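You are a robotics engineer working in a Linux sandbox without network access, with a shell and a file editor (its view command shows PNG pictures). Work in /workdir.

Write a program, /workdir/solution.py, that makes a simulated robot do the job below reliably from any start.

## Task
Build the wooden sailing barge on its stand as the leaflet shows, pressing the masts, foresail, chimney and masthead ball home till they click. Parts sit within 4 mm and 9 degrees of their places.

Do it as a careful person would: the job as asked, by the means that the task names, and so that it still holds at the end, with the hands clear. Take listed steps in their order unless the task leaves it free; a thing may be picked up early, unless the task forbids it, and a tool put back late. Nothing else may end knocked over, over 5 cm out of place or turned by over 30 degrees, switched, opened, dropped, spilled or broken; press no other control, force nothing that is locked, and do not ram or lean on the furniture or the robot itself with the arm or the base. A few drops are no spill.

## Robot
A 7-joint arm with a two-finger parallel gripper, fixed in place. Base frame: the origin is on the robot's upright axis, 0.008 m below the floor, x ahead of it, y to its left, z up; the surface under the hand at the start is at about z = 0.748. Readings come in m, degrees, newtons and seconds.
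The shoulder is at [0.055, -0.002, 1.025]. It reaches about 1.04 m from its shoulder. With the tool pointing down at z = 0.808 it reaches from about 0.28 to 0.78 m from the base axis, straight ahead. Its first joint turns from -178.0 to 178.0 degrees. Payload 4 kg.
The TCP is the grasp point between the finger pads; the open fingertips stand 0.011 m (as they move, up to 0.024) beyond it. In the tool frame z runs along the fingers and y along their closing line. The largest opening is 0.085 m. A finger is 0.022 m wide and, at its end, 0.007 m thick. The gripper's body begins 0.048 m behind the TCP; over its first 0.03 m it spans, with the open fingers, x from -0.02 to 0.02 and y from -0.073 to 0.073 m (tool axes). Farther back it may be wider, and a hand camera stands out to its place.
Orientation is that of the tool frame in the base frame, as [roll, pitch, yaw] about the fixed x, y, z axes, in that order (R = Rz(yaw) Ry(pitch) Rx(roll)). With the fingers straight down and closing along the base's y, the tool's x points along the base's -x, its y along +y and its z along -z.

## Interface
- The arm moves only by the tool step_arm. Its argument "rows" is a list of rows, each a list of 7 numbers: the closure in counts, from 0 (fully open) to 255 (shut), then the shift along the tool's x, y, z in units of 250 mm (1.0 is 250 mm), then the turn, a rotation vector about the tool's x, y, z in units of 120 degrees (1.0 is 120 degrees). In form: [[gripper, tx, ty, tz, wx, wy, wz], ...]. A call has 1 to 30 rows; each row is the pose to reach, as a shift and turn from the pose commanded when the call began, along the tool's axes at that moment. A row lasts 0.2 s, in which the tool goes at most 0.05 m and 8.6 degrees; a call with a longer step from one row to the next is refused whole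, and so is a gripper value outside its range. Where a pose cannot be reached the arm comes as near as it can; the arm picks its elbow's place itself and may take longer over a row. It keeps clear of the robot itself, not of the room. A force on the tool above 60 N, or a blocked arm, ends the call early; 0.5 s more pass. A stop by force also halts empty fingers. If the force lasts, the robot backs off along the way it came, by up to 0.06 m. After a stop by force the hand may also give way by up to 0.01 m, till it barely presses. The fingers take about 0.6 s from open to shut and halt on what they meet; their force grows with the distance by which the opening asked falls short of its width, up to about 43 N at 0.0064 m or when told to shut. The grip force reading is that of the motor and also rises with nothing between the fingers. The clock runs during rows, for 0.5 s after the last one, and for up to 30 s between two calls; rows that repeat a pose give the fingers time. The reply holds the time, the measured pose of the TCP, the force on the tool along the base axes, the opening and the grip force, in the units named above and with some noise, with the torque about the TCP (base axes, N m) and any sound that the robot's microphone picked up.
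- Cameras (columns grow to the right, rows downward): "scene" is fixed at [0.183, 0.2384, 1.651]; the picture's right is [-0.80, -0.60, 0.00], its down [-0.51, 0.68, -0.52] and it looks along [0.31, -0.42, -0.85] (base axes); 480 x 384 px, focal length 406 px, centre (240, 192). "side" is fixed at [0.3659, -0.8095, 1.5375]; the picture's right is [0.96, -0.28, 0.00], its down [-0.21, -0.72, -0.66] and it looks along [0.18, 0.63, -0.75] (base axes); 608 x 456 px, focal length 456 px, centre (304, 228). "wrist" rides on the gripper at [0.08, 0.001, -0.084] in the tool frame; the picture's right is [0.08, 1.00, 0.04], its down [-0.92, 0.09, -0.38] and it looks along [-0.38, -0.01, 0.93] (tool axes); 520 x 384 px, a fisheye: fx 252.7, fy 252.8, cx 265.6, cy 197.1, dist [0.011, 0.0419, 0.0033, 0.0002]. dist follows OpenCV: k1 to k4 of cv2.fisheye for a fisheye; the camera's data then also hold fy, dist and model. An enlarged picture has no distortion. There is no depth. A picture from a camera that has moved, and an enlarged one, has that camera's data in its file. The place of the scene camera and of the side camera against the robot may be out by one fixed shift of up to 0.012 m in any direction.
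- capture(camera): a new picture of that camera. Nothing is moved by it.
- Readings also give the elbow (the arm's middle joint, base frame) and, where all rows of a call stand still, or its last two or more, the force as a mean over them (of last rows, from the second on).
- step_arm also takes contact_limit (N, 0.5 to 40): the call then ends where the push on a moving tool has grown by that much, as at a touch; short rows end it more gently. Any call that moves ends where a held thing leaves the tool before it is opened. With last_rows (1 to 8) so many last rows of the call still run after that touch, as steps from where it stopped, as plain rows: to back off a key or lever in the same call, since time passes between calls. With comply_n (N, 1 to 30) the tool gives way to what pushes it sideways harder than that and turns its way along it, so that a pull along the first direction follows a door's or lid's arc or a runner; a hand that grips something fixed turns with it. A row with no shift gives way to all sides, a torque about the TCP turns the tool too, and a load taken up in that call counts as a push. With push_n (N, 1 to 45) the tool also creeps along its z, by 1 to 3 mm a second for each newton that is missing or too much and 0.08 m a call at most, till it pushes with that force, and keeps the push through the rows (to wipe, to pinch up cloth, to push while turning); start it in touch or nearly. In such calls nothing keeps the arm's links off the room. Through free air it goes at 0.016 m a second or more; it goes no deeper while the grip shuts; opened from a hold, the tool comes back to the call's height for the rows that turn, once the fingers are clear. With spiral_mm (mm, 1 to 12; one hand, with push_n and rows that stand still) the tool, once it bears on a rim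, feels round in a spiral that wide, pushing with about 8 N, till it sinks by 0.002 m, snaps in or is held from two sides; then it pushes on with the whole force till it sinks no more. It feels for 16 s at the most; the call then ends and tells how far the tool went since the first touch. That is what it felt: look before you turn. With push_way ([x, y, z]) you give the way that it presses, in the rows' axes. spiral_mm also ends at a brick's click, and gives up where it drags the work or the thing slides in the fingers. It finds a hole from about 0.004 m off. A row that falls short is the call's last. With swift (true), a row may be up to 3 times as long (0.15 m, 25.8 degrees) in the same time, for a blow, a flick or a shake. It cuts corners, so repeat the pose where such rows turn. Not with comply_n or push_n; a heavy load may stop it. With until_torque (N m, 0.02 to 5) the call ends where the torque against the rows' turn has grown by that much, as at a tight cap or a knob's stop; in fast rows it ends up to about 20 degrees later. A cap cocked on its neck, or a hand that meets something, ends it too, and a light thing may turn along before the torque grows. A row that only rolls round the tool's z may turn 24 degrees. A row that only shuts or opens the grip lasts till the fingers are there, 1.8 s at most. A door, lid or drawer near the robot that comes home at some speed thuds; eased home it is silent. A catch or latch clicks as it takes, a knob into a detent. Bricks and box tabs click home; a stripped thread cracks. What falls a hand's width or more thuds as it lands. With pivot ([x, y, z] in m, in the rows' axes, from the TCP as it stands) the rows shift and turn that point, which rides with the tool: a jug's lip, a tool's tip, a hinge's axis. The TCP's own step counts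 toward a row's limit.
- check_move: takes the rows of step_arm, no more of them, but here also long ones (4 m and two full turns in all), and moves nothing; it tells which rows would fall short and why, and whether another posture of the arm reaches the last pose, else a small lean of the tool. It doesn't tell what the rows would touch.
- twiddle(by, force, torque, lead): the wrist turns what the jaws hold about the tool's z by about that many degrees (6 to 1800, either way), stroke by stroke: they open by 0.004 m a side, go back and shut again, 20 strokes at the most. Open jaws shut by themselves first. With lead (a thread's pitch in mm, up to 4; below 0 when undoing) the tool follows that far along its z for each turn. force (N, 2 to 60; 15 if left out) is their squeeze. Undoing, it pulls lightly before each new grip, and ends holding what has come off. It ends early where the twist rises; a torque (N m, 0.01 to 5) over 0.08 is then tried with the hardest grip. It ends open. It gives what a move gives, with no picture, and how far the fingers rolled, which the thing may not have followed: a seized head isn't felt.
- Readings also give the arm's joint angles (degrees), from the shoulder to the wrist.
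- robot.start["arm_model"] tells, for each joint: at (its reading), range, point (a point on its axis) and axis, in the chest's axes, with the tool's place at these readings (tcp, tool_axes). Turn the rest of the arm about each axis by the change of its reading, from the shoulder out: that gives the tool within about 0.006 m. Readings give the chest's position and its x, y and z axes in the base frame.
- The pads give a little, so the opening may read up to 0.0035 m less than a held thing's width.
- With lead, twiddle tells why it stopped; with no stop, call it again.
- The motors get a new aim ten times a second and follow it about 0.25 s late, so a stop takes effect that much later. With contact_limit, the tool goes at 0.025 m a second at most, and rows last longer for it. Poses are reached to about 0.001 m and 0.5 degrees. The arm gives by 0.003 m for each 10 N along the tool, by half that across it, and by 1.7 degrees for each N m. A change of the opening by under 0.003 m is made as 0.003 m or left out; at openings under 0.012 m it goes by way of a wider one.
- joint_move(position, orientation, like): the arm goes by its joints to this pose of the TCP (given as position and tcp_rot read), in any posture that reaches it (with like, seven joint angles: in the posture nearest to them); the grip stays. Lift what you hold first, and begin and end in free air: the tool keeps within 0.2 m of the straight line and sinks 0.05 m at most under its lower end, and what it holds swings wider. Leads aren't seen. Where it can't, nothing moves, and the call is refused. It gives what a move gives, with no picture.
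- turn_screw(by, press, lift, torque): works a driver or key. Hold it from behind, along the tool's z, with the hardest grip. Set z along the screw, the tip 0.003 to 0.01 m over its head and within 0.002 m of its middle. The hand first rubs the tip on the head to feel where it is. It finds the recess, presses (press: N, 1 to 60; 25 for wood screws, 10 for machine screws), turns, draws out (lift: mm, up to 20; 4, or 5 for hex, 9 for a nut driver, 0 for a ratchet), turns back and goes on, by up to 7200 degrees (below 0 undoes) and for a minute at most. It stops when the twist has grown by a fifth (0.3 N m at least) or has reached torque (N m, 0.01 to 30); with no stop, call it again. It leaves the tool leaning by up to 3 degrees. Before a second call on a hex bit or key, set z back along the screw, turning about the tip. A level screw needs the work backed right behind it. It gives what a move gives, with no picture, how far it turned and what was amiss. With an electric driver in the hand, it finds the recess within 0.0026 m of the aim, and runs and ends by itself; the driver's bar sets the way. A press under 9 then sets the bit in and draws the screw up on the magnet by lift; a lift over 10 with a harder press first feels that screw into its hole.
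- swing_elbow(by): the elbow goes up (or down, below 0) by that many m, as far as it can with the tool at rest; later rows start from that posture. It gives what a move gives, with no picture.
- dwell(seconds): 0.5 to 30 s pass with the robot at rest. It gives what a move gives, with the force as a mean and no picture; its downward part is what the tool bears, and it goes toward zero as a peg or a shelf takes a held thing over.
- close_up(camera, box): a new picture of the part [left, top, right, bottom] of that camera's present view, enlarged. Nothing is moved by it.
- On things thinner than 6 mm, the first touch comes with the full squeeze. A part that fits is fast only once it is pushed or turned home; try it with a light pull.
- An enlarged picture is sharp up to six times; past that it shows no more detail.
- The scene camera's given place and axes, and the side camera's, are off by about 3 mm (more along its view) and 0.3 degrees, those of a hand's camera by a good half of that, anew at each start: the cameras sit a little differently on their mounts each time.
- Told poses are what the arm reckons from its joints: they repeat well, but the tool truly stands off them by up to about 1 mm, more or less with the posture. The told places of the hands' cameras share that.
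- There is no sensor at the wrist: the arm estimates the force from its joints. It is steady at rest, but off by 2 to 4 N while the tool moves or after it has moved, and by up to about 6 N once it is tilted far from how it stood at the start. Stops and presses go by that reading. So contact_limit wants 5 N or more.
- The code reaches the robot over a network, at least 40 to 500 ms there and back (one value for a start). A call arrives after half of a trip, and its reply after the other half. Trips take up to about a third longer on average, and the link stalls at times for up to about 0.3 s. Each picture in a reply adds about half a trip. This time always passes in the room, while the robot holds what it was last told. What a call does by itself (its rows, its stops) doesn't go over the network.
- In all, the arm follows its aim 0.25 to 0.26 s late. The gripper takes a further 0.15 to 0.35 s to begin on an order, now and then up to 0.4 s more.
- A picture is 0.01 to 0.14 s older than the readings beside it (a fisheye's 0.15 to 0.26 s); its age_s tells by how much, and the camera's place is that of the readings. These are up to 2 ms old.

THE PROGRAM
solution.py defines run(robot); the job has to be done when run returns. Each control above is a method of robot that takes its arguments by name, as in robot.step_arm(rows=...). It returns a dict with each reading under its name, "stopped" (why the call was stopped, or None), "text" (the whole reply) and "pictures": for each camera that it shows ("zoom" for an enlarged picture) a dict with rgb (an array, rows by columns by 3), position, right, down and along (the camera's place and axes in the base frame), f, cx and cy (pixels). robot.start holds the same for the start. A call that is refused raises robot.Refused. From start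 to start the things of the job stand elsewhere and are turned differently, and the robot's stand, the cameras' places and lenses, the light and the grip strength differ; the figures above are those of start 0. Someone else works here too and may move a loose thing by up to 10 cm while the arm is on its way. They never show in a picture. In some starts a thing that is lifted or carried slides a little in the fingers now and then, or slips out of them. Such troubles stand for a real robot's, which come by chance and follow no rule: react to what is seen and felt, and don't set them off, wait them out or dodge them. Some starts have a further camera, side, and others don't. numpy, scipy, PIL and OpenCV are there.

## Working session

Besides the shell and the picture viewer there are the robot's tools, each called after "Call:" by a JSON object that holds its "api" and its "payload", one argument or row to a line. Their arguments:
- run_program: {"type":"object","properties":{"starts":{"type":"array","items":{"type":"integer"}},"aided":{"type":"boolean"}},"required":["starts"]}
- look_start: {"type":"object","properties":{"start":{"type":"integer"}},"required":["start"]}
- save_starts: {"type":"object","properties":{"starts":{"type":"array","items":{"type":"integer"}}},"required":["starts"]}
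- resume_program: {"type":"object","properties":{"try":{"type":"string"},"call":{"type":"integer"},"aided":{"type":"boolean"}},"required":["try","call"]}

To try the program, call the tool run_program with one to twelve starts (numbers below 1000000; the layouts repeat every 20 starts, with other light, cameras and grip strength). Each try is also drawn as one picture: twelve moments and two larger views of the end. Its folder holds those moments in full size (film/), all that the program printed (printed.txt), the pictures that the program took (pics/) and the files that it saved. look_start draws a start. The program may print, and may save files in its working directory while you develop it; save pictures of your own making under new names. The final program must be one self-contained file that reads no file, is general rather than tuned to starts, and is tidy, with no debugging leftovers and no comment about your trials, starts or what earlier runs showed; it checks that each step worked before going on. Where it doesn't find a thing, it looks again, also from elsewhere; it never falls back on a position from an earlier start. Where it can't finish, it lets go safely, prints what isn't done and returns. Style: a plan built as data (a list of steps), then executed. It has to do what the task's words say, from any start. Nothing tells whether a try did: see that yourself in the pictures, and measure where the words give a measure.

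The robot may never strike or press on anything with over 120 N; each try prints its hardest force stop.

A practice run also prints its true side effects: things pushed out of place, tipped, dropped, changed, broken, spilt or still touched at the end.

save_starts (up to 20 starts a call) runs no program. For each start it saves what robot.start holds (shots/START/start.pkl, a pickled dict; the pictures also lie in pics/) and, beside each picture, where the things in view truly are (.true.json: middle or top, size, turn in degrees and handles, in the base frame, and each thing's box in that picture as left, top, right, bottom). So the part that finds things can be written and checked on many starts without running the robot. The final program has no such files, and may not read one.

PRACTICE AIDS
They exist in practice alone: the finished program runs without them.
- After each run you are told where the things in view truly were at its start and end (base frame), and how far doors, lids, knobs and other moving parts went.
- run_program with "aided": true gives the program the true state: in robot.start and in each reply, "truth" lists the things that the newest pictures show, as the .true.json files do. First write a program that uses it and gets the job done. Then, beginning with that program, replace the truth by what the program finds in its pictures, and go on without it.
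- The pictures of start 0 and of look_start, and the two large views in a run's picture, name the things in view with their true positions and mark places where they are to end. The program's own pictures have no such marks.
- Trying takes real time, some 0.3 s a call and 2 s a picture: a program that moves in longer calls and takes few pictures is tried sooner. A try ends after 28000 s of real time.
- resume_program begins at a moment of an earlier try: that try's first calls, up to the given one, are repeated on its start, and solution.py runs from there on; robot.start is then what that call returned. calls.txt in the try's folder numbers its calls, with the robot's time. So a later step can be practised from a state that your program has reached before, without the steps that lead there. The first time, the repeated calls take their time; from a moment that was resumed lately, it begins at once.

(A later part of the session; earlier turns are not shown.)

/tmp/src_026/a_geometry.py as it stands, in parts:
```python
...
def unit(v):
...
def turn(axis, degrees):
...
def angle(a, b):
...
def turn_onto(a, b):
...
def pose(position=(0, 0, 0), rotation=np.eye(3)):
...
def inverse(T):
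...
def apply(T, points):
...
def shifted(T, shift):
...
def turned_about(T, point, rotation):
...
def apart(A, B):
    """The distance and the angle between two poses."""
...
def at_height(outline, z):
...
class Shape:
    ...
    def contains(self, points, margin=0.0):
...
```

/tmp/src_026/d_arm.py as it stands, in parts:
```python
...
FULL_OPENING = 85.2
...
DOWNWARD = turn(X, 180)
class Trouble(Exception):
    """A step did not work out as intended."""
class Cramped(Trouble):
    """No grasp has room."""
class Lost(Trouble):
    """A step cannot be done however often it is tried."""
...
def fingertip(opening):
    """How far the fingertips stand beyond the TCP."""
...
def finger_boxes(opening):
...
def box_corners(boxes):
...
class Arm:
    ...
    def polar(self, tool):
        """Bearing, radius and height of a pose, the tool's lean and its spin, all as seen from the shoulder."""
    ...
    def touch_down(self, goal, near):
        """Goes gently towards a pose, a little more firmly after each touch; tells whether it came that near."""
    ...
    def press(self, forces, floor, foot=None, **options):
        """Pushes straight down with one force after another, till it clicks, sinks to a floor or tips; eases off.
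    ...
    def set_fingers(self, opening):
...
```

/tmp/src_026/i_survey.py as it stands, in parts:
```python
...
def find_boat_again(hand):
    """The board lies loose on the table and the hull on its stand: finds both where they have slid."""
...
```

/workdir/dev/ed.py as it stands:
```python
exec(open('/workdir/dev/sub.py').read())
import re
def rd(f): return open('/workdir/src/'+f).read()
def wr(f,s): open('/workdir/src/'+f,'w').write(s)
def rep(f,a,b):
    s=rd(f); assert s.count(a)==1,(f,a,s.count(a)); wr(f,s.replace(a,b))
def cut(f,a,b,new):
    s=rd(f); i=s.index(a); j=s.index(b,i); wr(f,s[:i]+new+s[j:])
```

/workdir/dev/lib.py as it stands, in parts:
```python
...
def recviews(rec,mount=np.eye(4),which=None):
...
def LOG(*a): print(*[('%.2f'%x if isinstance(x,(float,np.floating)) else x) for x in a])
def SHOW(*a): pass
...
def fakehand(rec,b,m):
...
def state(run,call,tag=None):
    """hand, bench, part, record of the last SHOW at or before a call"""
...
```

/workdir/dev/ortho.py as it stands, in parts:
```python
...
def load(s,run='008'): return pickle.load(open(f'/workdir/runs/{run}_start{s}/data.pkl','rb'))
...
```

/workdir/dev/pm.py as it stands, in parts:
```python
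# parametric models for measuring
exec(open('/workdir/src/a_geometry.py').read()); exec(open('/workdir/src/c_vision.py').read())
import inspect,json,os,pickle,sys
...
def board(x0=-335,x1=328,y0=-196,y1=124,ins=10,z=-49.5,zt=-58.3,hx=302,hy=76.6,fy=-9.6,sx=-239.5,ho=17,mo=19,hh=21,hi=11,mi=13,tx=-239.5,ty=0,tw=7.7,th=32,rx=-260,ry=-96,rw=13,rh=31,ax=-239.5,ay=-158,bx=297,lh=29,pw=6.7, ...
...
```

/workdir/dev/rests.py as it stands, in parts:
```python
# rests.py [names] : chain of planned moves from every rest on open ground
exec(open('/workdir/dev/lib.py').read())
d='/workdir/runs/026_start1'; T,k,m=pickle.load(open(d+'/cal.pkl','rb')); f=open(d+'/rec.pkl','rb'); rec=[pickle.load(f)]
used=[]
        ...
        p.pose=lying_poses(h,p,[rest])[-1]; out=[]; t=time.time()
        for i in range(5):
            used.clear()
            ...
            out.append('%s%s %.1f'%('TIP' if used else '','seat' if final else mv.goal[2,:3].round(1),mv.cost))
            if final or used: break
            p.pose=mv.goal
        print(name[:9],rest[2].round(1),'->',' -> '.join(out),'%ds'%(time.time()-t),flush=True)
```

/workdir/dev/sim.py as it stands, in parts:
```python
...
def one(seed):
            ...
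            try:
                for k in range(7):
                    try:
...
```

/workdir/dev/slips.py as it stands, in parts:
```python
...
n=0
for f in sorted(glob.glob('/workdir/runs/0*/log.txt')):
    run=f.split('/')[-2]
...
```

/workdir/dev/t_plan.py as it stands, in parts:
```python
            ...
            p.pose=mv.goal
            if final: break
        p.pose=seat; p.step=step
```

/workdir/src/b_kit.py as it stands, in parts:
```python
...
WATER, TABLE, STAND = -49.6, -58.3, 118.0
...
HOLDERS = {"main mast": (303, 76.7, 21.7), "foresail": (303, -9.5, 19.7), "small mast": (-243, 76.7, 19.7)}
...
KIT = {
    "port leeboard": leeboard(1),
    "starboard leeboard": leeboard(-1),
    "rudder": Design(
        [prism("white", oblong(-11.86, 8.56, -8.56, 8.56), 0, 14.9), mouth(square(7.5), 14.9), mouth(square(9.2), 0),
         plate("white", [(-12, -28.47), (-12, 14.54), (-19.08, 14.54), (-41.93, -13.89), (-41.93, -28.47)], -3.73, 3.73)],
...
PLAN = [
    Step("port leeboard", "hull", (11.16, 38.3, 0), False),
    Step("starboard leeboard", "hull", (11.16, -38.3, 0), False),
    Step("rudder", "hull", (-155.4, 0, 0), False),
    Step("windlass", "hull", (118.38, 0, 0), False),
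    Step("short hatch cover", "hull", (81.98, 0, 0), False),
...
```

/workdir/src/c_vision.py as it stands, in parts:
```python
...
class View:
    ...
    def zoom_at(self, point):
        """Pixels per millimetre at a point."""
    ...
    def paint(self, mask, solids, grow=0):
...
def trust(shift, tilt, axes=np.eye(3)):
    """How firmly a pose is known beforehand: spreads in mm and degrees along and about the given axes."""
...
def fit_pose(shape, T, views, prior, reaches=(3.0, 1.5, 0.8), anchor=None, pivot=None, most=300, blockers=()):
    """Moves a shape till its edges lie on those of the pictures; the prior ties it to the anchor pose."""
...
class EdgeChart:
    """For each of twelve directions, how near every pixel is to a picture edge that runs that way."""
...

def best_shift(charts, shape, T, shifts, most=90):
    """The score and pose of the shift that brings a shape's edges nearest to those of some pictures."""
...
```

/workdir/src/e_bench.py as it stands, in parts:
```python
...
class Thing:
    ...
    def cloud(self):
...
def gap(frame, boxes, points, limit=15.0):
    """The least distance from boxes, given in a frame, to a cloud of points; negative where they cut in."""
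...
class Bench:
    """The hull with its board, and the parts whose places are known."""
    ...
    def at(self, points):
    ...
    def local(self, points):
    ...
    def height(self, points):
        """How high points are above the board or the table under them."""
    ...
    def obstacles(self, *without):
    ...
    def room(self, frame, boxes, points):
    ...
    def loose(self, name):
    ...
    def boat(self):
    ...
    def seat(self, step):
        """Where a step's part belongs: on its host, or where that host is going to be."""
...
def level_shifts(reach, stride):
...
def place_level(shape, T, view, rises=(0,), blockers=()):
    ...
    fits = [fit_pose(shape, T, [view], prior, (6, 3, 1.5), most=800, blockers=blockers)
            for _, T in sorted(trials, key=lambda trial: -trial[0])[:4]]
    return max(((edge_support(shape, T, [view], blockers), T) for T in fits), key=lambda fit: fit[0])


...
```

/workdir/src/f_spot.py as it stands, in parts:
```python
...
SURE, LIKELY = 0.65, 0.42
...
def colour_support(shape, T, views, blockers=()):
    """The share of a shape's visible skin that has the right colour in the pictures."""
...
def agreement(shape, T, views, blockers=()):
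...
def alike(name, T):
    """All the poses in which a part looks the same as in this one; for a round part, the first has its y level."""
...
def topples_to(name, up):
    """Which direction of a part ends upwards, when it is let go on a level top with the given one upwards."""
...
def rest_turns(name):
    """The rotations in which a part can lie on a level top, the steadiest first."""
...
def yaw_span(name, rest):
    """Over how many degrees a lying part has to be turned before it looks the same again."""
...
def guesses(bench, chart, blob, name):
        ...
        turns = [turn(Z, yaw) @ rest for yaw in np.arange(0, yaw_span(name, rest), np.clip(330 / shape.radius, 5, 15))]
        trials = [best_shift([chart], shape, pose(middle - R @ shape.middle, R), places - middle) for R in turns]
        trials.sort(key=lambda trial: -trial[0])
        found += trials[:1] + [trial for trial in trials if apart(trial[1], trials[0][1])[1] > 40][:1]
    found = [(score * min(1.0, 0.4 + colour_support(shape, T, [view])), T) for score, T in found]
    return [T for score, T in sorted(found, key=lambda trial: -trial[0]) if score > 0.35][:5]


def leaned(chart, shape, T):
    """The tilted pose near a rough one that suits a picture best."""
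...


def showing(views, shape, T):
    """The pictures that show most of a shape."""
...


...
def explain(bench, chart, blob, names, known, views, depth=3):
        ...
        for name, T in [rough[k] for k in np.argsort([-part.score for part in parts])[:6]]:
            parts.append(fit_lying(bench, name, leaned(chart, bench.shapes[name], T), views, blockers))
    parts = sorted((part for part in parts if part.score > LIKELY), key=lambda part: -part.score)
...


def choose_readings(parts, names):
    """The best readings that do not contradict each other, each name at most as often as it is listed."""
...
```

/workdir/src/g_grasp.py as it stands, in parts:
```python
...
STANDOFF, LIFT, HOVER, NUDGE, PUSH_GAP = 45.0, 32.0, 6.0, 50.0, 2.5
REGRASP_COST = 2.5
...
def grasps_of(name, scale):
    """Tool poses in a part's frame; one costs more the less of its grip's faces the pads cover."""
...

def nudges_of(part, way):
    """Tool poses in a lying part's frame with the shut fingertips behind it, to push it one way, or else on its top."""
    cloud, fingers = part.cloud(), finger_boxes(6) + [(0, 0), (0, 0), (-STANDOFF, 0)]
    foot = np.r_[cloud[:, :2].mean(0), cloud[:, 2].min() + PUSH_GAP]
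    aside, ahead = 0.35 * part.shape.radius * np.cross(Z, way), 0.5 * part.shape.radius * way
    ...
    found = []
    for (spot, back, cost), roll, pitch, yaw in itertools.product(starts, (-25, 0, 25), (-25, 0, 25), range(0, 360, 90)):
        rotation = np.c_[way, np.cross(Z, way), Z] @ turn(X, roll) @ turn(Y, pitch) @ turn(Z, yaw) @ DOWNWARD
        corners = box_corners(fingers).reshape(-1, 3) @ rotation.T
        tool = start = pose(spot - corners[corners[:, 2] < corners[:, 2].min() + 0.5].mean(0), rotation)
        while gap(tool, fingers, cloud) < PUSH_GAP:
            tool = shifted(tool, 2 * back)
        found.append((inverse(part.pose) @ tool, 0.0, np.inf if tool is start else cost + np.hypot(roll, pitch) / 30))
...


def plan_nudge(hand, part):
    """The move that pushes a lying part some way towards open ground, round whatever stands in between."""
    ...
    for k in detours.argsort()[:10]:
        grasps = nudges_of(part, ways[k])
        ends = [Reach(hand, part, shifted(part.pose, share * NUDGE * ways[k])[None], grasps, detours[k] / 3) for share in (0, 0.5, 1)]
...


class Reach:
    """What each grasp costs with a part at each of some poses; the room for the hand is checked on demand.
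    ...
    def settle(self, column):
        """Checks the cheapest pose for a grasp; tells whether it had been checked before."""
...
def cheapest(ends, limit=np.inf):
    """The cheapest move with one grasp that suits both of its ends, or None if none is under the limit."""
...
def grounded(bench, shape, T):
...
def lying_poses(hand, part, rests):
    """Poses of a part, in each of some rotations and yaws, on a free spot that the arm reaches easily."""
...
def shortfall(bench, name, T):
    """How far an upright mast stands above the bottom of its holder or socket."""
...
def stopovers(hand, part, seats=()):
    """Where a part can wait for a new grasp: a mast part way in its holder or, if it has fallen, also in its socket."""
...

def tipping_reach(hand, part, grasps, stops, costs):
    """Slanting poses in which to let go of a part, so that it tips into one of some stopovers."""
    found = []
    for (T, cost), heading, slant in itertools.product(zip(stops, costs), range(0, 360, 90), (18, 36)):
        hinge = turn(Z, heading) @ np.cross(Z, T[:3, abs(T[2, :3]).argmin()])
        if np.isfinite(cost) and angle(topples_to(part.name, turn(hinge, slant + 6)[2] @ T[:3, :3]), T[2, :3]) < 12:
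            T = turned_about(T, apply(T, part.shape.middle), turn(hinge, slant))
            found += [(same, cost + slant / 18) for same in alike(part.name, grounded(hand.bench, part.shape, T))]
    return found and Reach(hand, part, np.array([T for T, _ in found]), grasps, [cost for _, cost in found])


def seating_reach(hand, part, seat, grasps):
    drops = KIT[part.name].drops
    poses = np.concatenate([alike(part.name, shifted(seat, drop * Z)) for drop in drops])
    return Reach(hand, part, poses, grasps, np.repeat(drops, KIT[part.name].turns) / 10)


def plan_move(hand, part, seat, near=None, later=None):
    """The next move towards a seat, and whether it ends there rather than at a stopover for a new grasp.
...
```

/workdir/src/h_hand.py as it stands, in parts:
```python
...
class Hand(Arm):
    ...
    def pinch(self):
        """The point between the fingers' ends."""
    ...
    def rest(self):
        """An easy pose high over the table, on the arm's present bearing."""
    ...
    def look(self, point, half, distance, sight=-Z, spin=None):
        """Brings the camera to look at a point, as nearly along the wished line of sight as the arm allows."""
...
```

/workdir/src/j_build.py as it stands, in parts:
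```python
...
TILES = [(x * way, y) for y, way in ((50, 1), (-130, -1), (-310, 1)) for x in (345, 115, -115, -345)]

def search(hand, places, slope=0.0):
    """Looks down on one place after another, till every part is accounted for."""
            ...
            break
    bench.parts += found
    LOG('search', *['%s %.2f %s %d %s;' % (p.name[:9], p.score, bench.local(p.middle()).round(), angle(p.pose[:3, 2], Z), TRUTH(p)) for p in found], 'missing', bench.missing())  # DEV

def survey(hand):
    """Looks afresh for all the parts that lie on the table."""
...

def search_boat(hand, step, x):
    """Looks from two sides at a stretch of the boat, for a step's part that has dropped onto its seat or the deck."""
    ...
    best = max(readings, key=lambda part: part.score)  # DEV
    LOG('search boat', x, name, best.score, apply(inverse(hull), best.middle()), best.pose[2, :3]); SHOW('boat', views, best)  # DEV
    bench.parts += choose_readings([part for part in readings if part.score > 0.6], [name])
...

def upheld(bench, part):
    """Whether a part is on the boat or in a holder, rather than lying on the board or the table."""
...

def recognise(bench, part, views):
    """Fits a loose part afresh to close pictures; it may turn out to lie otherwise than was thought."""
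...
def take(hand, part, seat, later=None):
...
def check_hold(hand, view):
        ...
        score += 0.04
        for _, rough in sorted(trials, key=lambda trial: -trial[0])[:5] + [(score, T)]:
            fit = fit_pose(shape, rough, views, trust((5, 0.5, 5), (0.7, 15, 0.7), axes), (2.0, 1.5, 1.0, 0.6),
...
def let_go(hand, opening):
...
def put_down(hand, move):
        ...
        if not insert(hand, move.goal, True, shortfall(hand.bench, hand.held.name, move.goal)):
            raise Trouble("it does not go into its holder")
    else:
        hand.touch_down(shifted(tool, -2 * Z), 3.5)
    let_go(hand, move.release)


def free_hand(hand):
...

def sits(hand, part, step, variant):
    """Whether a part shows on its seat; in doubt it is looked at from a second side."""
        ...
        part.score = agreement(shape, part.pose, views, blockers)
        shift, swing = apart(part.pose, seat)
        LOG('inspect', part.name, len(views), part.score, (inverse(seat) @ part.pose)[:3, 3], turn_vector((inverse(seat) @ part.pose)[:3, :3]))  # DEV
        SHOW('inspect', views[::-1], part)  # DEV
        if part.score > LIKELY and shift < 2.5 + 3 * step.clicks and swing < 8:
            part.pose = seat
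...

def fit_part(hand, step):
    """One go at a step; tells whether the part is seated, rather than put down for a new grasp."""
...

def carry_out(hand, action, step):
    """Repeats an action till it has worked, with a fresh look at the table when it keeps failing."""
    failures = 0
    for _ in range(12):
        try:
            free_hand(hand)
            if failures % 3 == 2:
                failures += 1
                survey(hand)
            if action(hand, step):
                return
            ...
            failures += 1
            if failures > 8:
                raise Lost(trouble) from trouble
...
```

```bash
cd /workdir && cat > /tmp/e.py <<'EOF'
exec(open('/workdir/dev/ed.py').read())
cut('g_grasp.py','def tipping_reach','def seating_reach','''def tipping_reach(hand, part, grasps, stops, costs):
    """Slanting poses in which to let go of a part, so that it tips into one of some stopovers and not aside."""
    found = []
    for k, heading, slant in itertools.product(np.flatnonzero(np.isfinite(costs)), range(0, 360, 90), (18, 36)):
        up = stops[k][2, :3]
        hinge = turn(up, heading) @ unit(np.cross(up, np.eye(3)[abs(up).argmin()]))
        falls = [angle(topples_to(part.name, up @ turn(hinge, slant + 6) + sway * hinge), up) < 12 for sway in (0, -0.15, 0.15)]
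        if falls[0]:
            T = stops[k] @ turned_about(np.eye(4), part.shape.middle, turn(hinge, slant))
            cost = costs[k] + slant / 18 + 2.5 * falls.count(False)
            found += [(same, cost) for same in alike(part.name, grounded(hand.bench, part.shape, T))]
    return found and Reach(hand, part, np.array([T for T, _ in found]), grasps, [cost for _, cost in found])


''')
rep('j_build.py','''            raise Trouble("it does not go into its holder")
    else:
        hand.touch_down(shifted(tool, -2 * Z), 3.5)
    let_go(hand, move.release)
''','''            raise Trouble("it does not go into its holder")
    else:
        hand.touch_down(shifted(tool, -2 * Z), 3.5)
    roomy = hand.bench.room(hand.tool, finger_boxes(move.release + 24), hand.bench.obstacles()) > 1.5
    let_go(hand, move.release + 24 * (roomy and hand.held.name not in HOLDERS))
''')
# searching
rep('j_build.py','def search(hand, places, slope=0.0):','def search(hand, places, slope=0.0, least=LIKELY):')
rep('j_build.py','    bench.parts += found\n','    bench.parts += [part for part in found if part.score > least]\n')
cut('j_build.py','def search_boat','def upheld','''def search_boat(hand, step, x, least):
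    """Looks from two sides at a stretch of the boat, for a step's part that has dropped onto its seat or the deck."""
    bench, name = hand.bench, step.part
    shape, hull, blockers = bench.shapes[name], bench.hull.pose, bench.blockers()
    place = apply(hull, (x, 0, shape.radius / 2))
    views = [hand.look(place, 70 + shape.radius, 300, hull[:3, :3] @ sight, 0) for sight in ((-0.25, 0, -1), (0.25, 0.5, -1))]
    for view, twin in itertools.product(views, bench.boat()):
        if twin.name == name:
            view.paint(view.covered, [twin.cloud()])
    charts = [EdgeChart(view, 2.0 * view.zoom_at(place)) for view in views]
    rests = rest_turns(name) + [np.eye(3)] * all(rest[2, 2] < 0.99 for rest in rest_turns(name))
    turns = [turn(Z, yaw) @ rest for rest in rests for yaw in np.arange(0, yaw_span(name, rest), 10)]
    trials, shifts = [], level_shifts(30, 2.5)
    for R, along, across, level in itertools.product(turns, (-30, 30), (-30, 30), (-12, 0, 12, 24)):
        lying = pose((x + along, across, level - ((shape.corners - shape.middle) @ R[2]).min()), R) @ pose(-shape.middle)
        trials.append(best_shift(charts, shape, hull @ lying, shifts, 60))
    trials = [(score * min(1.0, 0.3 + colour_support(shape, T, views)), T) for score, T in foremost(trials, 200)]
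    readings = []
    for T in [bench.seat(step)] + [leaned(charts, shape, T) for _, T in foremost(trials, 16)]:
        T = fit_pose(shape, T, views, trust(8, 15), (4.0, 3.0, 2.0, 1.2, 0.8), blockers=blockers)
        sunk = sum(other.contains(apply(inverse(at) @ T, shape.cloud), -1).mean() for other, at in blockers)
        readings.append(Thing(name, shape, T, agreement(shape, T, views, blockers) - sunk))
    best = max(readings, key=lambda part: part.score)  # DEV
    LOG('search boat', x, name, best.score, apply(inverse(hull), best.middle()), best.pose[2, :3]); SHOW('boat', views, best)  # DEV
    bench.parts += choose_readings([part for part in readings if part.score > least], [name])


def locate(hand, step):
    """A loose part for a step; if none is known, the table and the boat are searched again, also from other sides."""
    bench, name = hand.bench, step.part
    for offset, slope, least in (((0, 0), 0, SURE), ((60, -60), 0.4, 0.56), ((-60, 40), -0.4, 0.48)):
        if not bench.loose(name):
            places = [bench.last_loss, *bench.at(at_height(np.add(TILES, offset), WATER))]
            search(hand, sorted(places, key=lambda place: np.linalg.norm(place - bench.last_loss)), slope, least)
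        for x in sorted((-110, 0, 110), key=lambda x: abs(x - bench.local(bench.last_loss)[0])):
            if not bench.loose(name):
                search_boat(hand, step, x + offset[0] / 3, least)
    if not bench.loose(name):
        raise Lost("it is not to be found")
    return max(bench.loose(name), key=lambda part: (upheld(bench, part), part.score))


''')
cut('f_spot.py','def leaned','def showing','''def leaned(charts, shape, T):
    """The tilted pose near a rough one that suits some pictures best."""
    tilts = Rotation.from_rotvec(list(itertools.product(range(-18, 19, 9), range(-18, 19, 9), (-5, 0, 5))), degrees=True)
    middle, rises = apply(T, shape.middle), (0,) if len(charts) == 1 else (-5, 0, 5)
    shifts = np.concatenate([level_shifts(9, 1.5) + rise * Z for rise in rises])
    return foremost([best_shift(charts, shape, turned_about(T, middle, tilt), shifts) for tilt in tilts.as_matrix()])[0][1]


''')
rep('f_spot.py','leaned(chart, bench','leaned([chart], bench')
rep('f_spot.py','''    return [T for score, T in sorted(found, key=lambda trial: -trial[0]) if score > 0.35][:5]''','''    return [T for score, T in foremost(found, 5) if score > 0.35]''')
rep('f_spot.py','''        trials = [best_shift([chart], shape, pose(middle - R @ shape.middle, R), places - middle) for R in turns]
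        trials.sort(key=lambda trial: -trial[0])
''','''        trials = foremost([best_shift([chart], shape, pose(middle - R @ shape.middle, R), places - middle) for R in turns])
''')
rep('e_bench.py','sorted(trials, key=lambda trial: -trial[0])[:4]','foremost(trials, 4)')
rep('j_build.py','sorted(trials, key=lambda trial: -trial[0])[:5]','foremost(trials, 5)')
rep('c_vision.py','''def best_shift(''','''def foremost(trials, count=None):
    """The best of some pairs of score and pose, in falling order."""
    return sorted(trials, key=lambda trial: -trial[0])[:count]


def best_shift(''')
# fit_part: a part that has landed on its seat is left there
cut('j_build.py','def fit_part','def carry_out','''def bring_to_seat(hand, part, step):
    """Puts a part on its seat and tells which way round, or else puts it down for a new grasp and returns None."""
    bench = hand.bench
    take(hand, part, bench.seat(step))
    for feel in (False, False, True):
        move, final = plan_move(hand, part, bench.seat(step))
        if not final:
            return put_down(hand, move)
        offset = inverse(bench.seat(step)) @ move.goal
        variant = pose(rotation=offset[:3, :3])
        line_up(hand, step, variant)
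        if insert(hand, bench.seat(step) @ offset, feel, offset[2, 3]):
            break
    else:
        raise Trouble("it does not go onto its seat")
    if step.clicks and not hand.clicked:
        on_axis = np.linalg.norm((hand.pinch() - part.pose[:3, 3])[:2]) < 10
        hand.press(PRESSES if on_axis else PRESSES[:1], (bench.seat(step) @ variant @ inverse(hand.hold))[2, 3] - 3)
    let_go(hand, move.release)
    hand.set_fingers(FULL_OPENING)
    return variant


def fit_part(hand, step):
    """One go at a step; tells whether the part is seated. One that has dropped right onto its seat is left there."""
    bench, part = hand.bench, locate(hand, step)
    variant = next((way for way in alike(part.name, np.eye(4)) if is_near(part.pose, bench.seat(step) @ way, step)), None)
    if variant is None:
        variant = bring_to_seat(hand, part, step)
    else:
        hand.look(part.middle(), 60, 150 + part.shape.radius, bench.hull.pose[:3, :3] @ (0.3, 0.4, -1))
    if variant is None:
        return False
    make_fast(hand, part, step, variant)
    part.pose, part.seated, hand.clicked = bench.seat(step) @ variant, True, False
    if part.name in HOLDERS:
        with contextlib.suppress(Trouble, hand.robot.Refused):
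            straighten(hand, part, step)
    return True


''')
rep('j_build.py','''def sits(''','''def is_near(T, seat, step):
    """Whether a pose is as near a step's seat as the play of the peg allows, or as a part stands before its click."""
    shift, swing = apart(T, seat)
    return shift < 2.5 + 3 * step.clicks and swing < 8


def sits(''')
rep('j_build.py','''        shift, swing = apart(part.pose, seat)
        LOG('inspect\'''','''        LOG('inspect\'''')
rep('j_build.py','if part.score > LIKELY and shift < 2.5 + 3 * step.clicks and swing < 8:','if part.score > LIKELY and is_near(part.pose, seat, step):')
rep('j_build.py','''    for _ in range(12):
        try:
            free_hand(hand)
            if failures % 3 == 2:
                failures += 1
                survey(hand)
''','''    for _ in range(24):
        try:
            free_hand(hand)
            if failures % 4 == 3:
                failures += 1
                find_boat_again(hand)
                survey(hand)
''')
rep('j_build.py','if failures > 8:','if failures > 14:')
EOF
python3 /tmp/e.py; python3 dev/rests.py rudder | sed 's/  */ /g'; cat > /tmp/t.py <<'EOF'
exec(open('/workdir/dev/lib.py').read())
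import re
for s,tag,st in ((0,'INJECT foresail',13),(0,'foresail 0.83',13),(0,'foresail 0.91',13),(3,'search boat',3),(6,'INJECT rudder',2)):
    run='026_start%d'%s; L=open('/workdir/runs/'+run+'/log.txt').read(); n=int(re.search(r'#(\d+) close_up wrist\nrecognise',L[L.index(tag):])[1])
    h,b,p,S,rec=state(run,n,'recognise'); del rec
    for i in range(6):
        t=time.time()
        try:
            mv,final=plan_move(h,p,b.seat(PLAN[st])); print(run,p.name,'grasp',round(mv.cost,1),final,'%ds'%(time.time()-t)); break
        except Cramped:
            try: mv=plan_nudge(h,p)
            except Trouble as e: print(run,e); break
            tool=mv.start@mv.grasp
            print(run,p.name,b.local(p.middle()).round(),'nudge',round(mv.cost,1),(inverse(b.board.pose)@(mv.goal-mv.start))[:2,3].round(),'height',(apply(tool, box_corners(finger_boxes(0)))[..., 2].min()-b.water).round(1),h.polar(tool).round(),'%ds'%(time.time()-t)); p.pose=mv.goal
EOF
python3 /tmp/t.py
```

```text
rudder [-0.8 0. 0.6] -> [0. 0. 1.] 3.5 -> seat 0.4 0s
rudder [ 0.8 0. -0.6] -> TIP[ 0.6 -0. 0.8] 12.7 3s
rudder [ 0. 0. -1.] -> TIP[-1. 0. -0.] 10.3 3s
rudder [0. 0. 1.] -> seat 0.4 0s
rudder [ 0. -1. 0.2] -> TIP[ 0.6 -0. 0.8] 16.5 3s
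rudder [0. 1. 0.2] -> TIP[ 0.6 -0. 0.8] 16.7 3s
026_start0 foresail [266.   0. -31.] nudge 15.2 [ -1. -50.] height 21.0 [-38. 739. 805. -20. -15. -52.] 18s
026_start0 foresail [265. -50. -31.] nudge 7.6 [-47. -18.] height 31.0 [-37. 697. 813.   0.   0. -30.] 19s
026_start0 foresail [218. -68. -31.] nudge 5.6 [-47. -18.] height 31.0 [-35. 654. 813.   0.   0. -33.] 20s
026_start0 foresail [171. -87. -31.] nudge 4.7 [-36. -35.] height 65.0 [ -34.  643.  847.    0.    0. -101.] 19s
026_start0 foresail [ 135. -121.  -31.] nudge 4.7 [-47. -18.] height 65.0 [-33. 594. 847.   0.   0. -34.] 19s
026_start0 foresail grasp 12.9 False 1s
026_start0 foresail [268.  23. -46.] nudge 23.5 [-20. -46.] height 9.9 [-35. 792. 795.  29. -20.   7.] 14s
026_start0 foresail grasp 13.5 False 2s
026_start0 foresail [172.  66. -46.] nudge 33.3 [ 35. -36.] height 5.8 [-30. 765. 791.  19. -29.  -9.] 15s
026_start0 foresail [207.  30. -46.] nudge 22.6 [ 18. -47.] height 8.7 [ -31.  763.  793.   20.  -15. -126.] 17s
026_start0 foresail grasp 13.2 False 3s
026_start3 windlass grasp 4.2 True 1s
026_start6 rudder [-238.  -14.  -42.] nudge 8.5 [ 20. -46.] height 18.7 [  8. 598. 794.   0.   0. -76.] 9s
026_start6 rudder [-218.  -59.  -42.] nudge 5.0 [ 36. -35.] height 2.7 [ 10. 598. 778.   0.   0.  35.] 9s
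026_start6 rudder grasp 13.2 False 4s
```

```bash
cd /workdir && cat > /tmp/e.py <<'EOF'
exec(open('/workdir/dev/ed.py').read())
rep('g_grasp.py','2.5 * falls.count(False)','5 * falls.count(False)')
rep('g_grasp.py','def nudges_of(part, way):','def nudges_of(bench, part, way):')
rep('g_grasp.py','nudges_of(part, ways[k])','nudges_of(hand.bench, part, ways[k])')
rep('g_grasp.py','cloud[:, 2].min() + PUSH_GAP]','cloud[:, 2].min() - min(bench.height(cloud).min(), 0) + PUSH_GAP]')
rep('g_grasp.py','''            tool = shifted(tool, 2 * back)''','''            tool = shifted(tool, max(2, PUSH_GAP - gap(tool, fingers, cloud)) * back)''') if 0 else None
rep('g_grasp.py','while gap(tool, fingers, cloud) < PUSH_GAP:','while gap(tool, fingers, cloud, PUSH_GAP) < PUSH_GAP:')
EOF
python3 /tmp/e.py; python3 dev/rests.py rudder | sed 's/  */ /g' | tail -2; cat > /tmp/t2.py <<'EOF'
exec(open('/workdir/dev/lib.py').read())
import re
# on-boat search, replayed on the table search's own pictures
for s,tag,st,x,k in ((4,'INJECT foresail',13,110,2),(3,'INJECT windlass',3,110,2),(16,'INJECT deck',6,-110,2),(4,'INJECT foresail',14,0,2),(4,'INJECT foresail',16,110,2),(3,'INJECT windlass',7,110,2),(3,'INJECT windlass',4,110,2),(16,'INJECT deck',7,-110,2),(16,'INJECT deck',12,-110,2)):
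    run='026_start%d'%s; L=open('/workdir/runs/'+run+'/log.txt').read(); N=[int(n) for n in re.findall(r'step_arm[^\n]*\n  #(\d+) close_up wrist',L[L.index(tag):])[:k]]
    h,b,p,S,rec=state(run,N[0]); b.parts.remove(p); V=list(recviews(rec,h.mount,N).values()); del rec
    it=iter(V); h.look=lambda *a:next(it); t=time.time()
    search_boat(h,PLAN[st],x,0.5); print('%ds'%(time.time()-t))
EOF
python3 /tmp/t2.py & python3 /tmp/t.py | head -9; wait
```

```text
rudder [ 0. -1. 0.2] -> TIP[ 0.6 -0. 0.8] 21.5 2s
rudder [0. 1. 0.2] -> TIP[ 0.6 -0. 0.8] 21.7 2s
search boat 110 foresail 0.86 [90.08 -7.11 59.86] [0.27 0.13 0.95]
3s
search boat 110 windlass 0.68 [105.3  -14.53   9.77] [-0.03 -0.02  1.  ]
2s
search boat -110 deck cabin 0.91 [-85.91   0.46  16.49] [-0.01  0.07  1.  ]
2s
search boat 0 main mast 0.29 [55.98 26.89 53.41] [ 0.88  0.03 -0.48]
4s
search boat 110 topsail 0.37 [50.71 39.74 20.84] [0.3  0.05 0.95]
2s
search boat 110 barrel 0.36 [123.3    1.26  23.36] [ 0.99  0.1  -0.06]
1s
search boat 110 short hatch cover 0.24 [122.04   5.06  30.61] [ 1.   -0.02 -0.01]
3s
search boat -110 barrel 0.32 [-115.24   -1.47   34.69] [ 0.98 -0.18 -0.01]
1s
search boat -110 chimney 0.45 [-117.62    1.57   17.9 ] [ 0.98 -0.21  0.02]
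1s
026_start0 foresail [266.   0. -31.] nudge 15.2 [ -1. -50.] height 20.7 [-38. 739. 805. -20. -15. -52.] 15s
026_start0 foresail [265. -50. -31.] nudge 6.9 [-50.   1.] height 2.7 [-43. 782. 787. -18. -17. -47.] 15s
026_start0 foresail [214. -49. -31.] nudge 6.4 [ -1. -50.] height 26.7 [-37. 669. 808.   0.   0. -53.] 14s
026_start0 foresail [213. -99. -31.] nudge 4.2 [-20. -46.] height 2.7 [-37. 697. 784.   0.   0.  15.] 15s
026_start0 foresail [ 193. -145.  -31.] nudge 2.8 [-46.  20.] height 2.7 [-45. 635. 784.   0.   0.  23.] 14s
026_start0 foresail [ 147. -125.  -31.] nudge 2.8 [-50.   1.] height 2.7 [-41. 654. 784.   0.   0. -49.] 16s
026_start0 foresail [268.  23. -46.] nudge 23.5 [-20. -46.] height 9.9 [-35. 792. 795.  29. -20.   7.] 11s
026_start0 foresail grasp 13.5 False 3s
026_start0 foresail [172.  66. -46.] nudge 33.3 [ 35. -36.] height 5.8 [-30. 765. 791.  19. -29.  -9.] 13s
```

```bash
cd /workdir && cat > /tmp/t3.py <<'EOF'
exec(open('/workdir/dev/lib.py').read())
d='/workdir/runs/026_start1'; T,k,m=pickle.load(open(d+'/cal.pkl','rb')); f=open(d+'/rec.pkl','rb'); rec=[pickle.load(f)]
name='rudder'; step=PLAN[2]
b=Bench(T,k); h=fakehand(rec,b,m); p=Thing(name,b.shapes[name],pose(b.at((0,-160,WATER))),1.); b.parts.append(p)
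G=grasps_of(name,k); print(len(G.costs))
def feas(up):
    P=lying_poses(h,p,[turn_onto(unit(up),Z)]); p.pose=P[-1]; R=Reach(h,p,P,G)
    for c in range(len(G.costs)):
        if abs(G.tools[c,1,2])>0.9 or G.tools[c,1,2]>-0.3: R.costs[:,c]=np.inf
        while np.isfinite(R.costs[:,c].min()) and not R.settle(c): pass
    return R.costs.min(0)
for su in ((0,.99,.17),(.16,.99,0)):
  A=feas(su)
  for up in ((-1,0,0),(-.95,0,.31),(-.81,0,.59),(-.95,.2,.2),(-.79,.2,.57),(.78,0,-.63),(1,0,0),(.05,0,-1),(.4,0,-.9),(0,0,1),(-.4,0,.9)):
    tot=A+feas(up)+G.costs; c=tot.argmin(); g=G.tools[c]
    print(su,up,tot[c].round(1),*((round(G.widths[c]),g[:3,2],apply(g,(0,0,fingertip(G.widths[c]))).round(),G.costs[c].round(1)) if np.isfinite(tot[c]) else ()))
EOF
python3 /tmp/t3.py
```

```text
6330
(0, 0.99, 0.17) (-1, 0, 0) 6.7 15 [ 0.87 -0.5   0.  ] [ 1. 11.  8.] 4.1
(0, 0.99, 0.17) (-0.95, 0, 0.31) inf
(0, 0.99, 0.17) (-0.81, 0, 0.59) inf
(0, 0.99, 0.17) (-0.95, 0.2, 0.2) 4.6 15 [ 0.79 -0.61  0.  ] [2. 8. 8.] 2.7
(0, 0.99, 0.17) (-0.79, 0.2, 0.57) 7.7 15 [ 0.87 -0.5   0.  ] [ 1. 11.  8.] 4.1
(0, 0.99, 0.17) (0.78, 0, -0.63) 6.5 15 [-0.87 -0.5   0.  ] [-4.  7.  8.] 1.7
(0, 0.99, 0.17) (1, 0, 0) 2.4 15 [-0.61 -0.79  0.  ] [-9.  3.  8.] 0.6
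(0, 0.99, 0.17) (0.05, 0, -1) 7.7 30 [ 0.   -0.87  0.5 ] [-27.   2. -11.] 4.2
(0, 0.99, 0.17) (0.4, 0, -0.9) 9.1 30 [ 0.   -0.87  0.5 ] [-27.   2. -11.] 4.2
(0, 0.99, 0.17) (0, 0, 1) inf
(0, 0.99, 0.17) (-0.4, 0, 0.9) inf
(0.16, 0.99, 0) (-1, 0, 0) 7.9 15 [ 0.79 -0.61  0.  ] [ 0. 10.  8.] 4.1
(0.16, 0.99, 0) (-0.95, 0, 0.31) inf
(0.16, 0.99, 0) (-0.81, 0, 0.59) inf
(0.16, 0.99, 0) (-0.95, 0.2, 0.2) 5.6 15 [ 0.79 -0.61  0.  ] [2. 8. 8.] 2.7
(0.16, 0.99, 0) (-0.79, 0.2, 0.57) inf
(0.16, 0.99, 0) (0.78, 0, -0.63) 2.4 15 [-0.79 -0.61  0.  ] [0. 0. 8.] 0.5
(0.16, 0.99, 0) (1, 0, 0) 1.4 15 [-0.61 -0.79  0.  ] [-2. -1.  8.] 0.2
(0.16, 0.99, 0) (0.05, 0, -1) inf
(0.16, 0.99, 0) (0.4, 0, -0.9) inf
(0.16, 0.99, 0) (0, 0, 1) inf
(0.16, 0.99, 0) (-0.4, 0, 0.9) inf
```

```bash
cd /workdir && cat > /tmp/e.py <<'EOF'
exec(open('/workdir/dev/ed.py').read())
s=rd('g_grasp.py'); s=s[:s.index('def tipping_reach')]+'''def seating_goals(part, seat):
    """Pairs of a pose in which a part may be let go on its seat, and a cost."""
    return [(T, drop / 10) for drop in KIT[part.name].drops for T in alike(part.name, shifted(seat, drop * Z))]


def tipping_goals(bench, part, stops, costs):
    """Pairs of a slanting pose from which a part tips into one of some stopovers, and a cost, high if it may fall aside."""
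    goals = []
    for k, heading, slant in itertools.product(np.flatnonzero(np.isfinite(costs)), range(0, 360, 90), (18, 36, 54)):
        up = stops[k][2, :3]
        hinge = turn(up, heading) @ unit(np.cross(up, np.eye(3)[abs(up).argmin()]))
        falls = [angle(topples_to(part.name, up @ turn(hinge, slant + 6) + sway * hinge), up) < 12 for sway in (0, -0.15, 0.15)]
        if falls[0]:
            T = grounded(bench, part.shape, stops[k] @ turned_about(np.eye(4), part.shape.middle, turn(hinge, slant)))
            goals += [(same, costs[k] + slant / 18 + 6 * falls.count(False)) for same in alike(part.name, T)]
    return goals


def plan_move(hand, part, seat, near=None, later=None):
    """The next move towards a seat, and whether it ends there rather than at a stopover for a new grasp.

    Grasps like the tool pose near are preferred. With later, the hand at the bench as it is going to be,
    the part goes to a stopover that will suit then. Where no chain of grasps will do, the part is let tip over.
    """
    grasps = grasps_of(part.name, hand.bench.scale)
    first, start = (None, []) if hand.held else (grasps, [Reach(hand, part, alike(part.name, part.pose), grasps)])
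    if near is not None:
        start[0].costs += np.minimum(sum(angle(start[0].tools[..., :3, k], near[:3, k]) for k in (0, 2)) / 80, 0.6)
    goals = seating_goals(part, seat)
    for seating in (True, False):
        ends, costs = map(np.array, zip(*goals))
        direct = None if later and seating else cheapest(start + [Reach(hand, part, ends, first, costs)])
        if direct and direct.cost < costs.min() + REGRASP_COST + 2:
            return direct, seating
        stops = stopovers(hand, part, [seat])
        takes = [Reach(later or hand, part, alike(part.name, T), grasps) for T in stops]
        onward, to_go = Reach(later or hand, part, ends, grasps, costs), np.full(len(stops), np.inf)
        poses = np.concatenate([again.poses for again in takes])
        drops = np.array([shortfall(hand.bench, part.name, T) for T in poses])
        for _ in range(3):
            for k, again in enumerate(takes):
                move = cheapest([again, onward], min(onward.costs.min() + 14, to_go[k]))
                to_go[k] = min(to_go[k], move.cost + REGRASP_COST if move else np.inf)
            extra = np.repeat(to_go, KIT[part.name].turns) + drops / 6
            move = cheapest(start + [Reach(hand, part, poses, first, extra)], direct.cost if direct else np.inf)
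            if move or direct:
                return move or direct, seating and not move
            onward = Reach(later or hand, part, poses, grasps, extra)
        goals = seating and part.name not in HOLDERS and tipping_goals(hand.bench, part, stops, to_go)
        if not goals:
            break
    raise Cramped("there is no room to grasp it")


'''
wr('g_grasp.py',s)
rep('g_grasp.py','''    for (spot, back, cost), roll, pitch, yaw in itertools.product(starts, (-25, 0, 25), (-25, 0, 25), range(0, 360, 90)):
        rotation = np.c_[way, np.cross(Z, way), Z] @ turn(X, roll) @ turn(Y, pitch) @ turn(Z, yaw) @ DOWNWARD
''','''    leans = [(0, 0), (-25, 0), (25, 0), (0, 20), (0, -20), (0, -38), (-22, -25), (22, -25)]
    for (spot, back, cost), (roll, pitch), yaw in itertools.product(starts, leans, range(0, 360, 90)):
        lean = turn(outward, roll) @ turn(np.cross(Z, outward), pitch)
        rotation = lean @ np.c_[way, np.cross(Z, way), Z] @ turn(Z, yaw) @ DOWNWARD
''')
rep('g_grasp.py','def nudges_of(bench, part, way):','def nudges_of(hand, part, way):')
rep('g_grasp.py','nudges_of(hand.bench, part, ways[k])','nudges_of(hand, part, ways[k])')
rep('g_grasp.py','min(bench.height(cloud).min(), 0) + PUSH_GAP]','min(hand.bench.height(cloud).min(), 0) + PUSH_GAP]\n    outward = unit((foot - hand.shoulder) * (X + Y))')
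EOF
python3 /tmp/e.py; sed -i 's/tipping_reach/tipping_goals/g' dev/rests.py; python3 - <<'EOF'
s=open('/workdir/dev/rests.py').read()
s=s.replace("if final or used: break\n            p.pose=mv.goal","if final: break\n            up=topples_to(name,mv.goal[2,:3]) if used else mv.goal[2,:3]; up=min((r[2] for r in rest_turns(name)),key=lambda u:angle(u,up)) if used and KIT[name].turns==1 else up\n            p.pose=grounded(b,p.shape,turned_about(mv.goal,apply(mv.goal,p.shape.middle),turn_onto(mv.goal[:3,:3]@up,Z)))").replace("range(5)","range(7)")
open('/workdir/dev/rests.py','w').write(s)
EOF
python3 dev/rests.py rudder chimney | sed 's/  */ /g' & python3 /tmp/t.py | tail -9; wait; grep -n "seating_reach\|draw_out\|DRAW" dev/*.py | cut -c1-120
```

```text
rudder [-0.8 0. 0.6] -> [0. 0. 1.] 3.5 -> seat 0.4 0s
rudder [ 0.8 0. -0.6] -> TIP[ 0. 0. -1.] 12.4 -> TIP[-1. 0. -0.3] 9.2 -> seat 1.6 8s
rudder [ 0. 0. -1.] -> TIP[-1. 0. -0.3] 9.5 -> seat 1.6 3s
rudder [0. 0. 1.] -> seat 0.4 0s
rudder [ 0. -1. 0.2] -> TIP[ 0. -1. 0.2] 15.7 -> TIP[-1. 0. -0.] 13.0 -> seat 1.6 9s
rudder [0. 1. 0.2] -> TIP[0. 1. 0.2] 15.7 -> TIP[-1. 0. -0.] 13.0 -> seat 1.7 9s
chimney [ 0. 0. -1.] -> TIP[ 0.8 -0. -0.5] 9.7 -> seat 2.4 17s
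chimney [0. 0. 1.] -> seat 0.0 0s
chimney [1. 0. 0.1] -> seat 4.7 2s
026_start0 foresail grasp 13.4 False 1s
026_start0 foresail [268.  23. -46.] nudge 23.5 [-36. -35.] height 11.7 [ -34.  759.  795.   -0.  -20. -101.] 11s
026_start0 foresail grasp 13.3 False 2s
026_start0 foresail [172.  66. -46.] nudge 33.2 [ 18. -47.] height 5.4 [-30. 759. 790.   1. -20. -38.] 13s
026_start0 foresail [190.  19. -46.] nudge 22.2 [ 18. -47.] height 9.3 [-31. 751. 794.  -0. -20. -37.] 16s
026_start0 foresail grasp 13.2 False 3s
026_start3 windlass grasp 4.2 True 1s
026_start6 rudder [-238.  -14.  -42.] nudge 8.5 [ 20. -46.] height 18.7 [  8. 598. 794.   0.   0. -76.] 16s
026_start6 rudder grasp 16.5 False 8s
```

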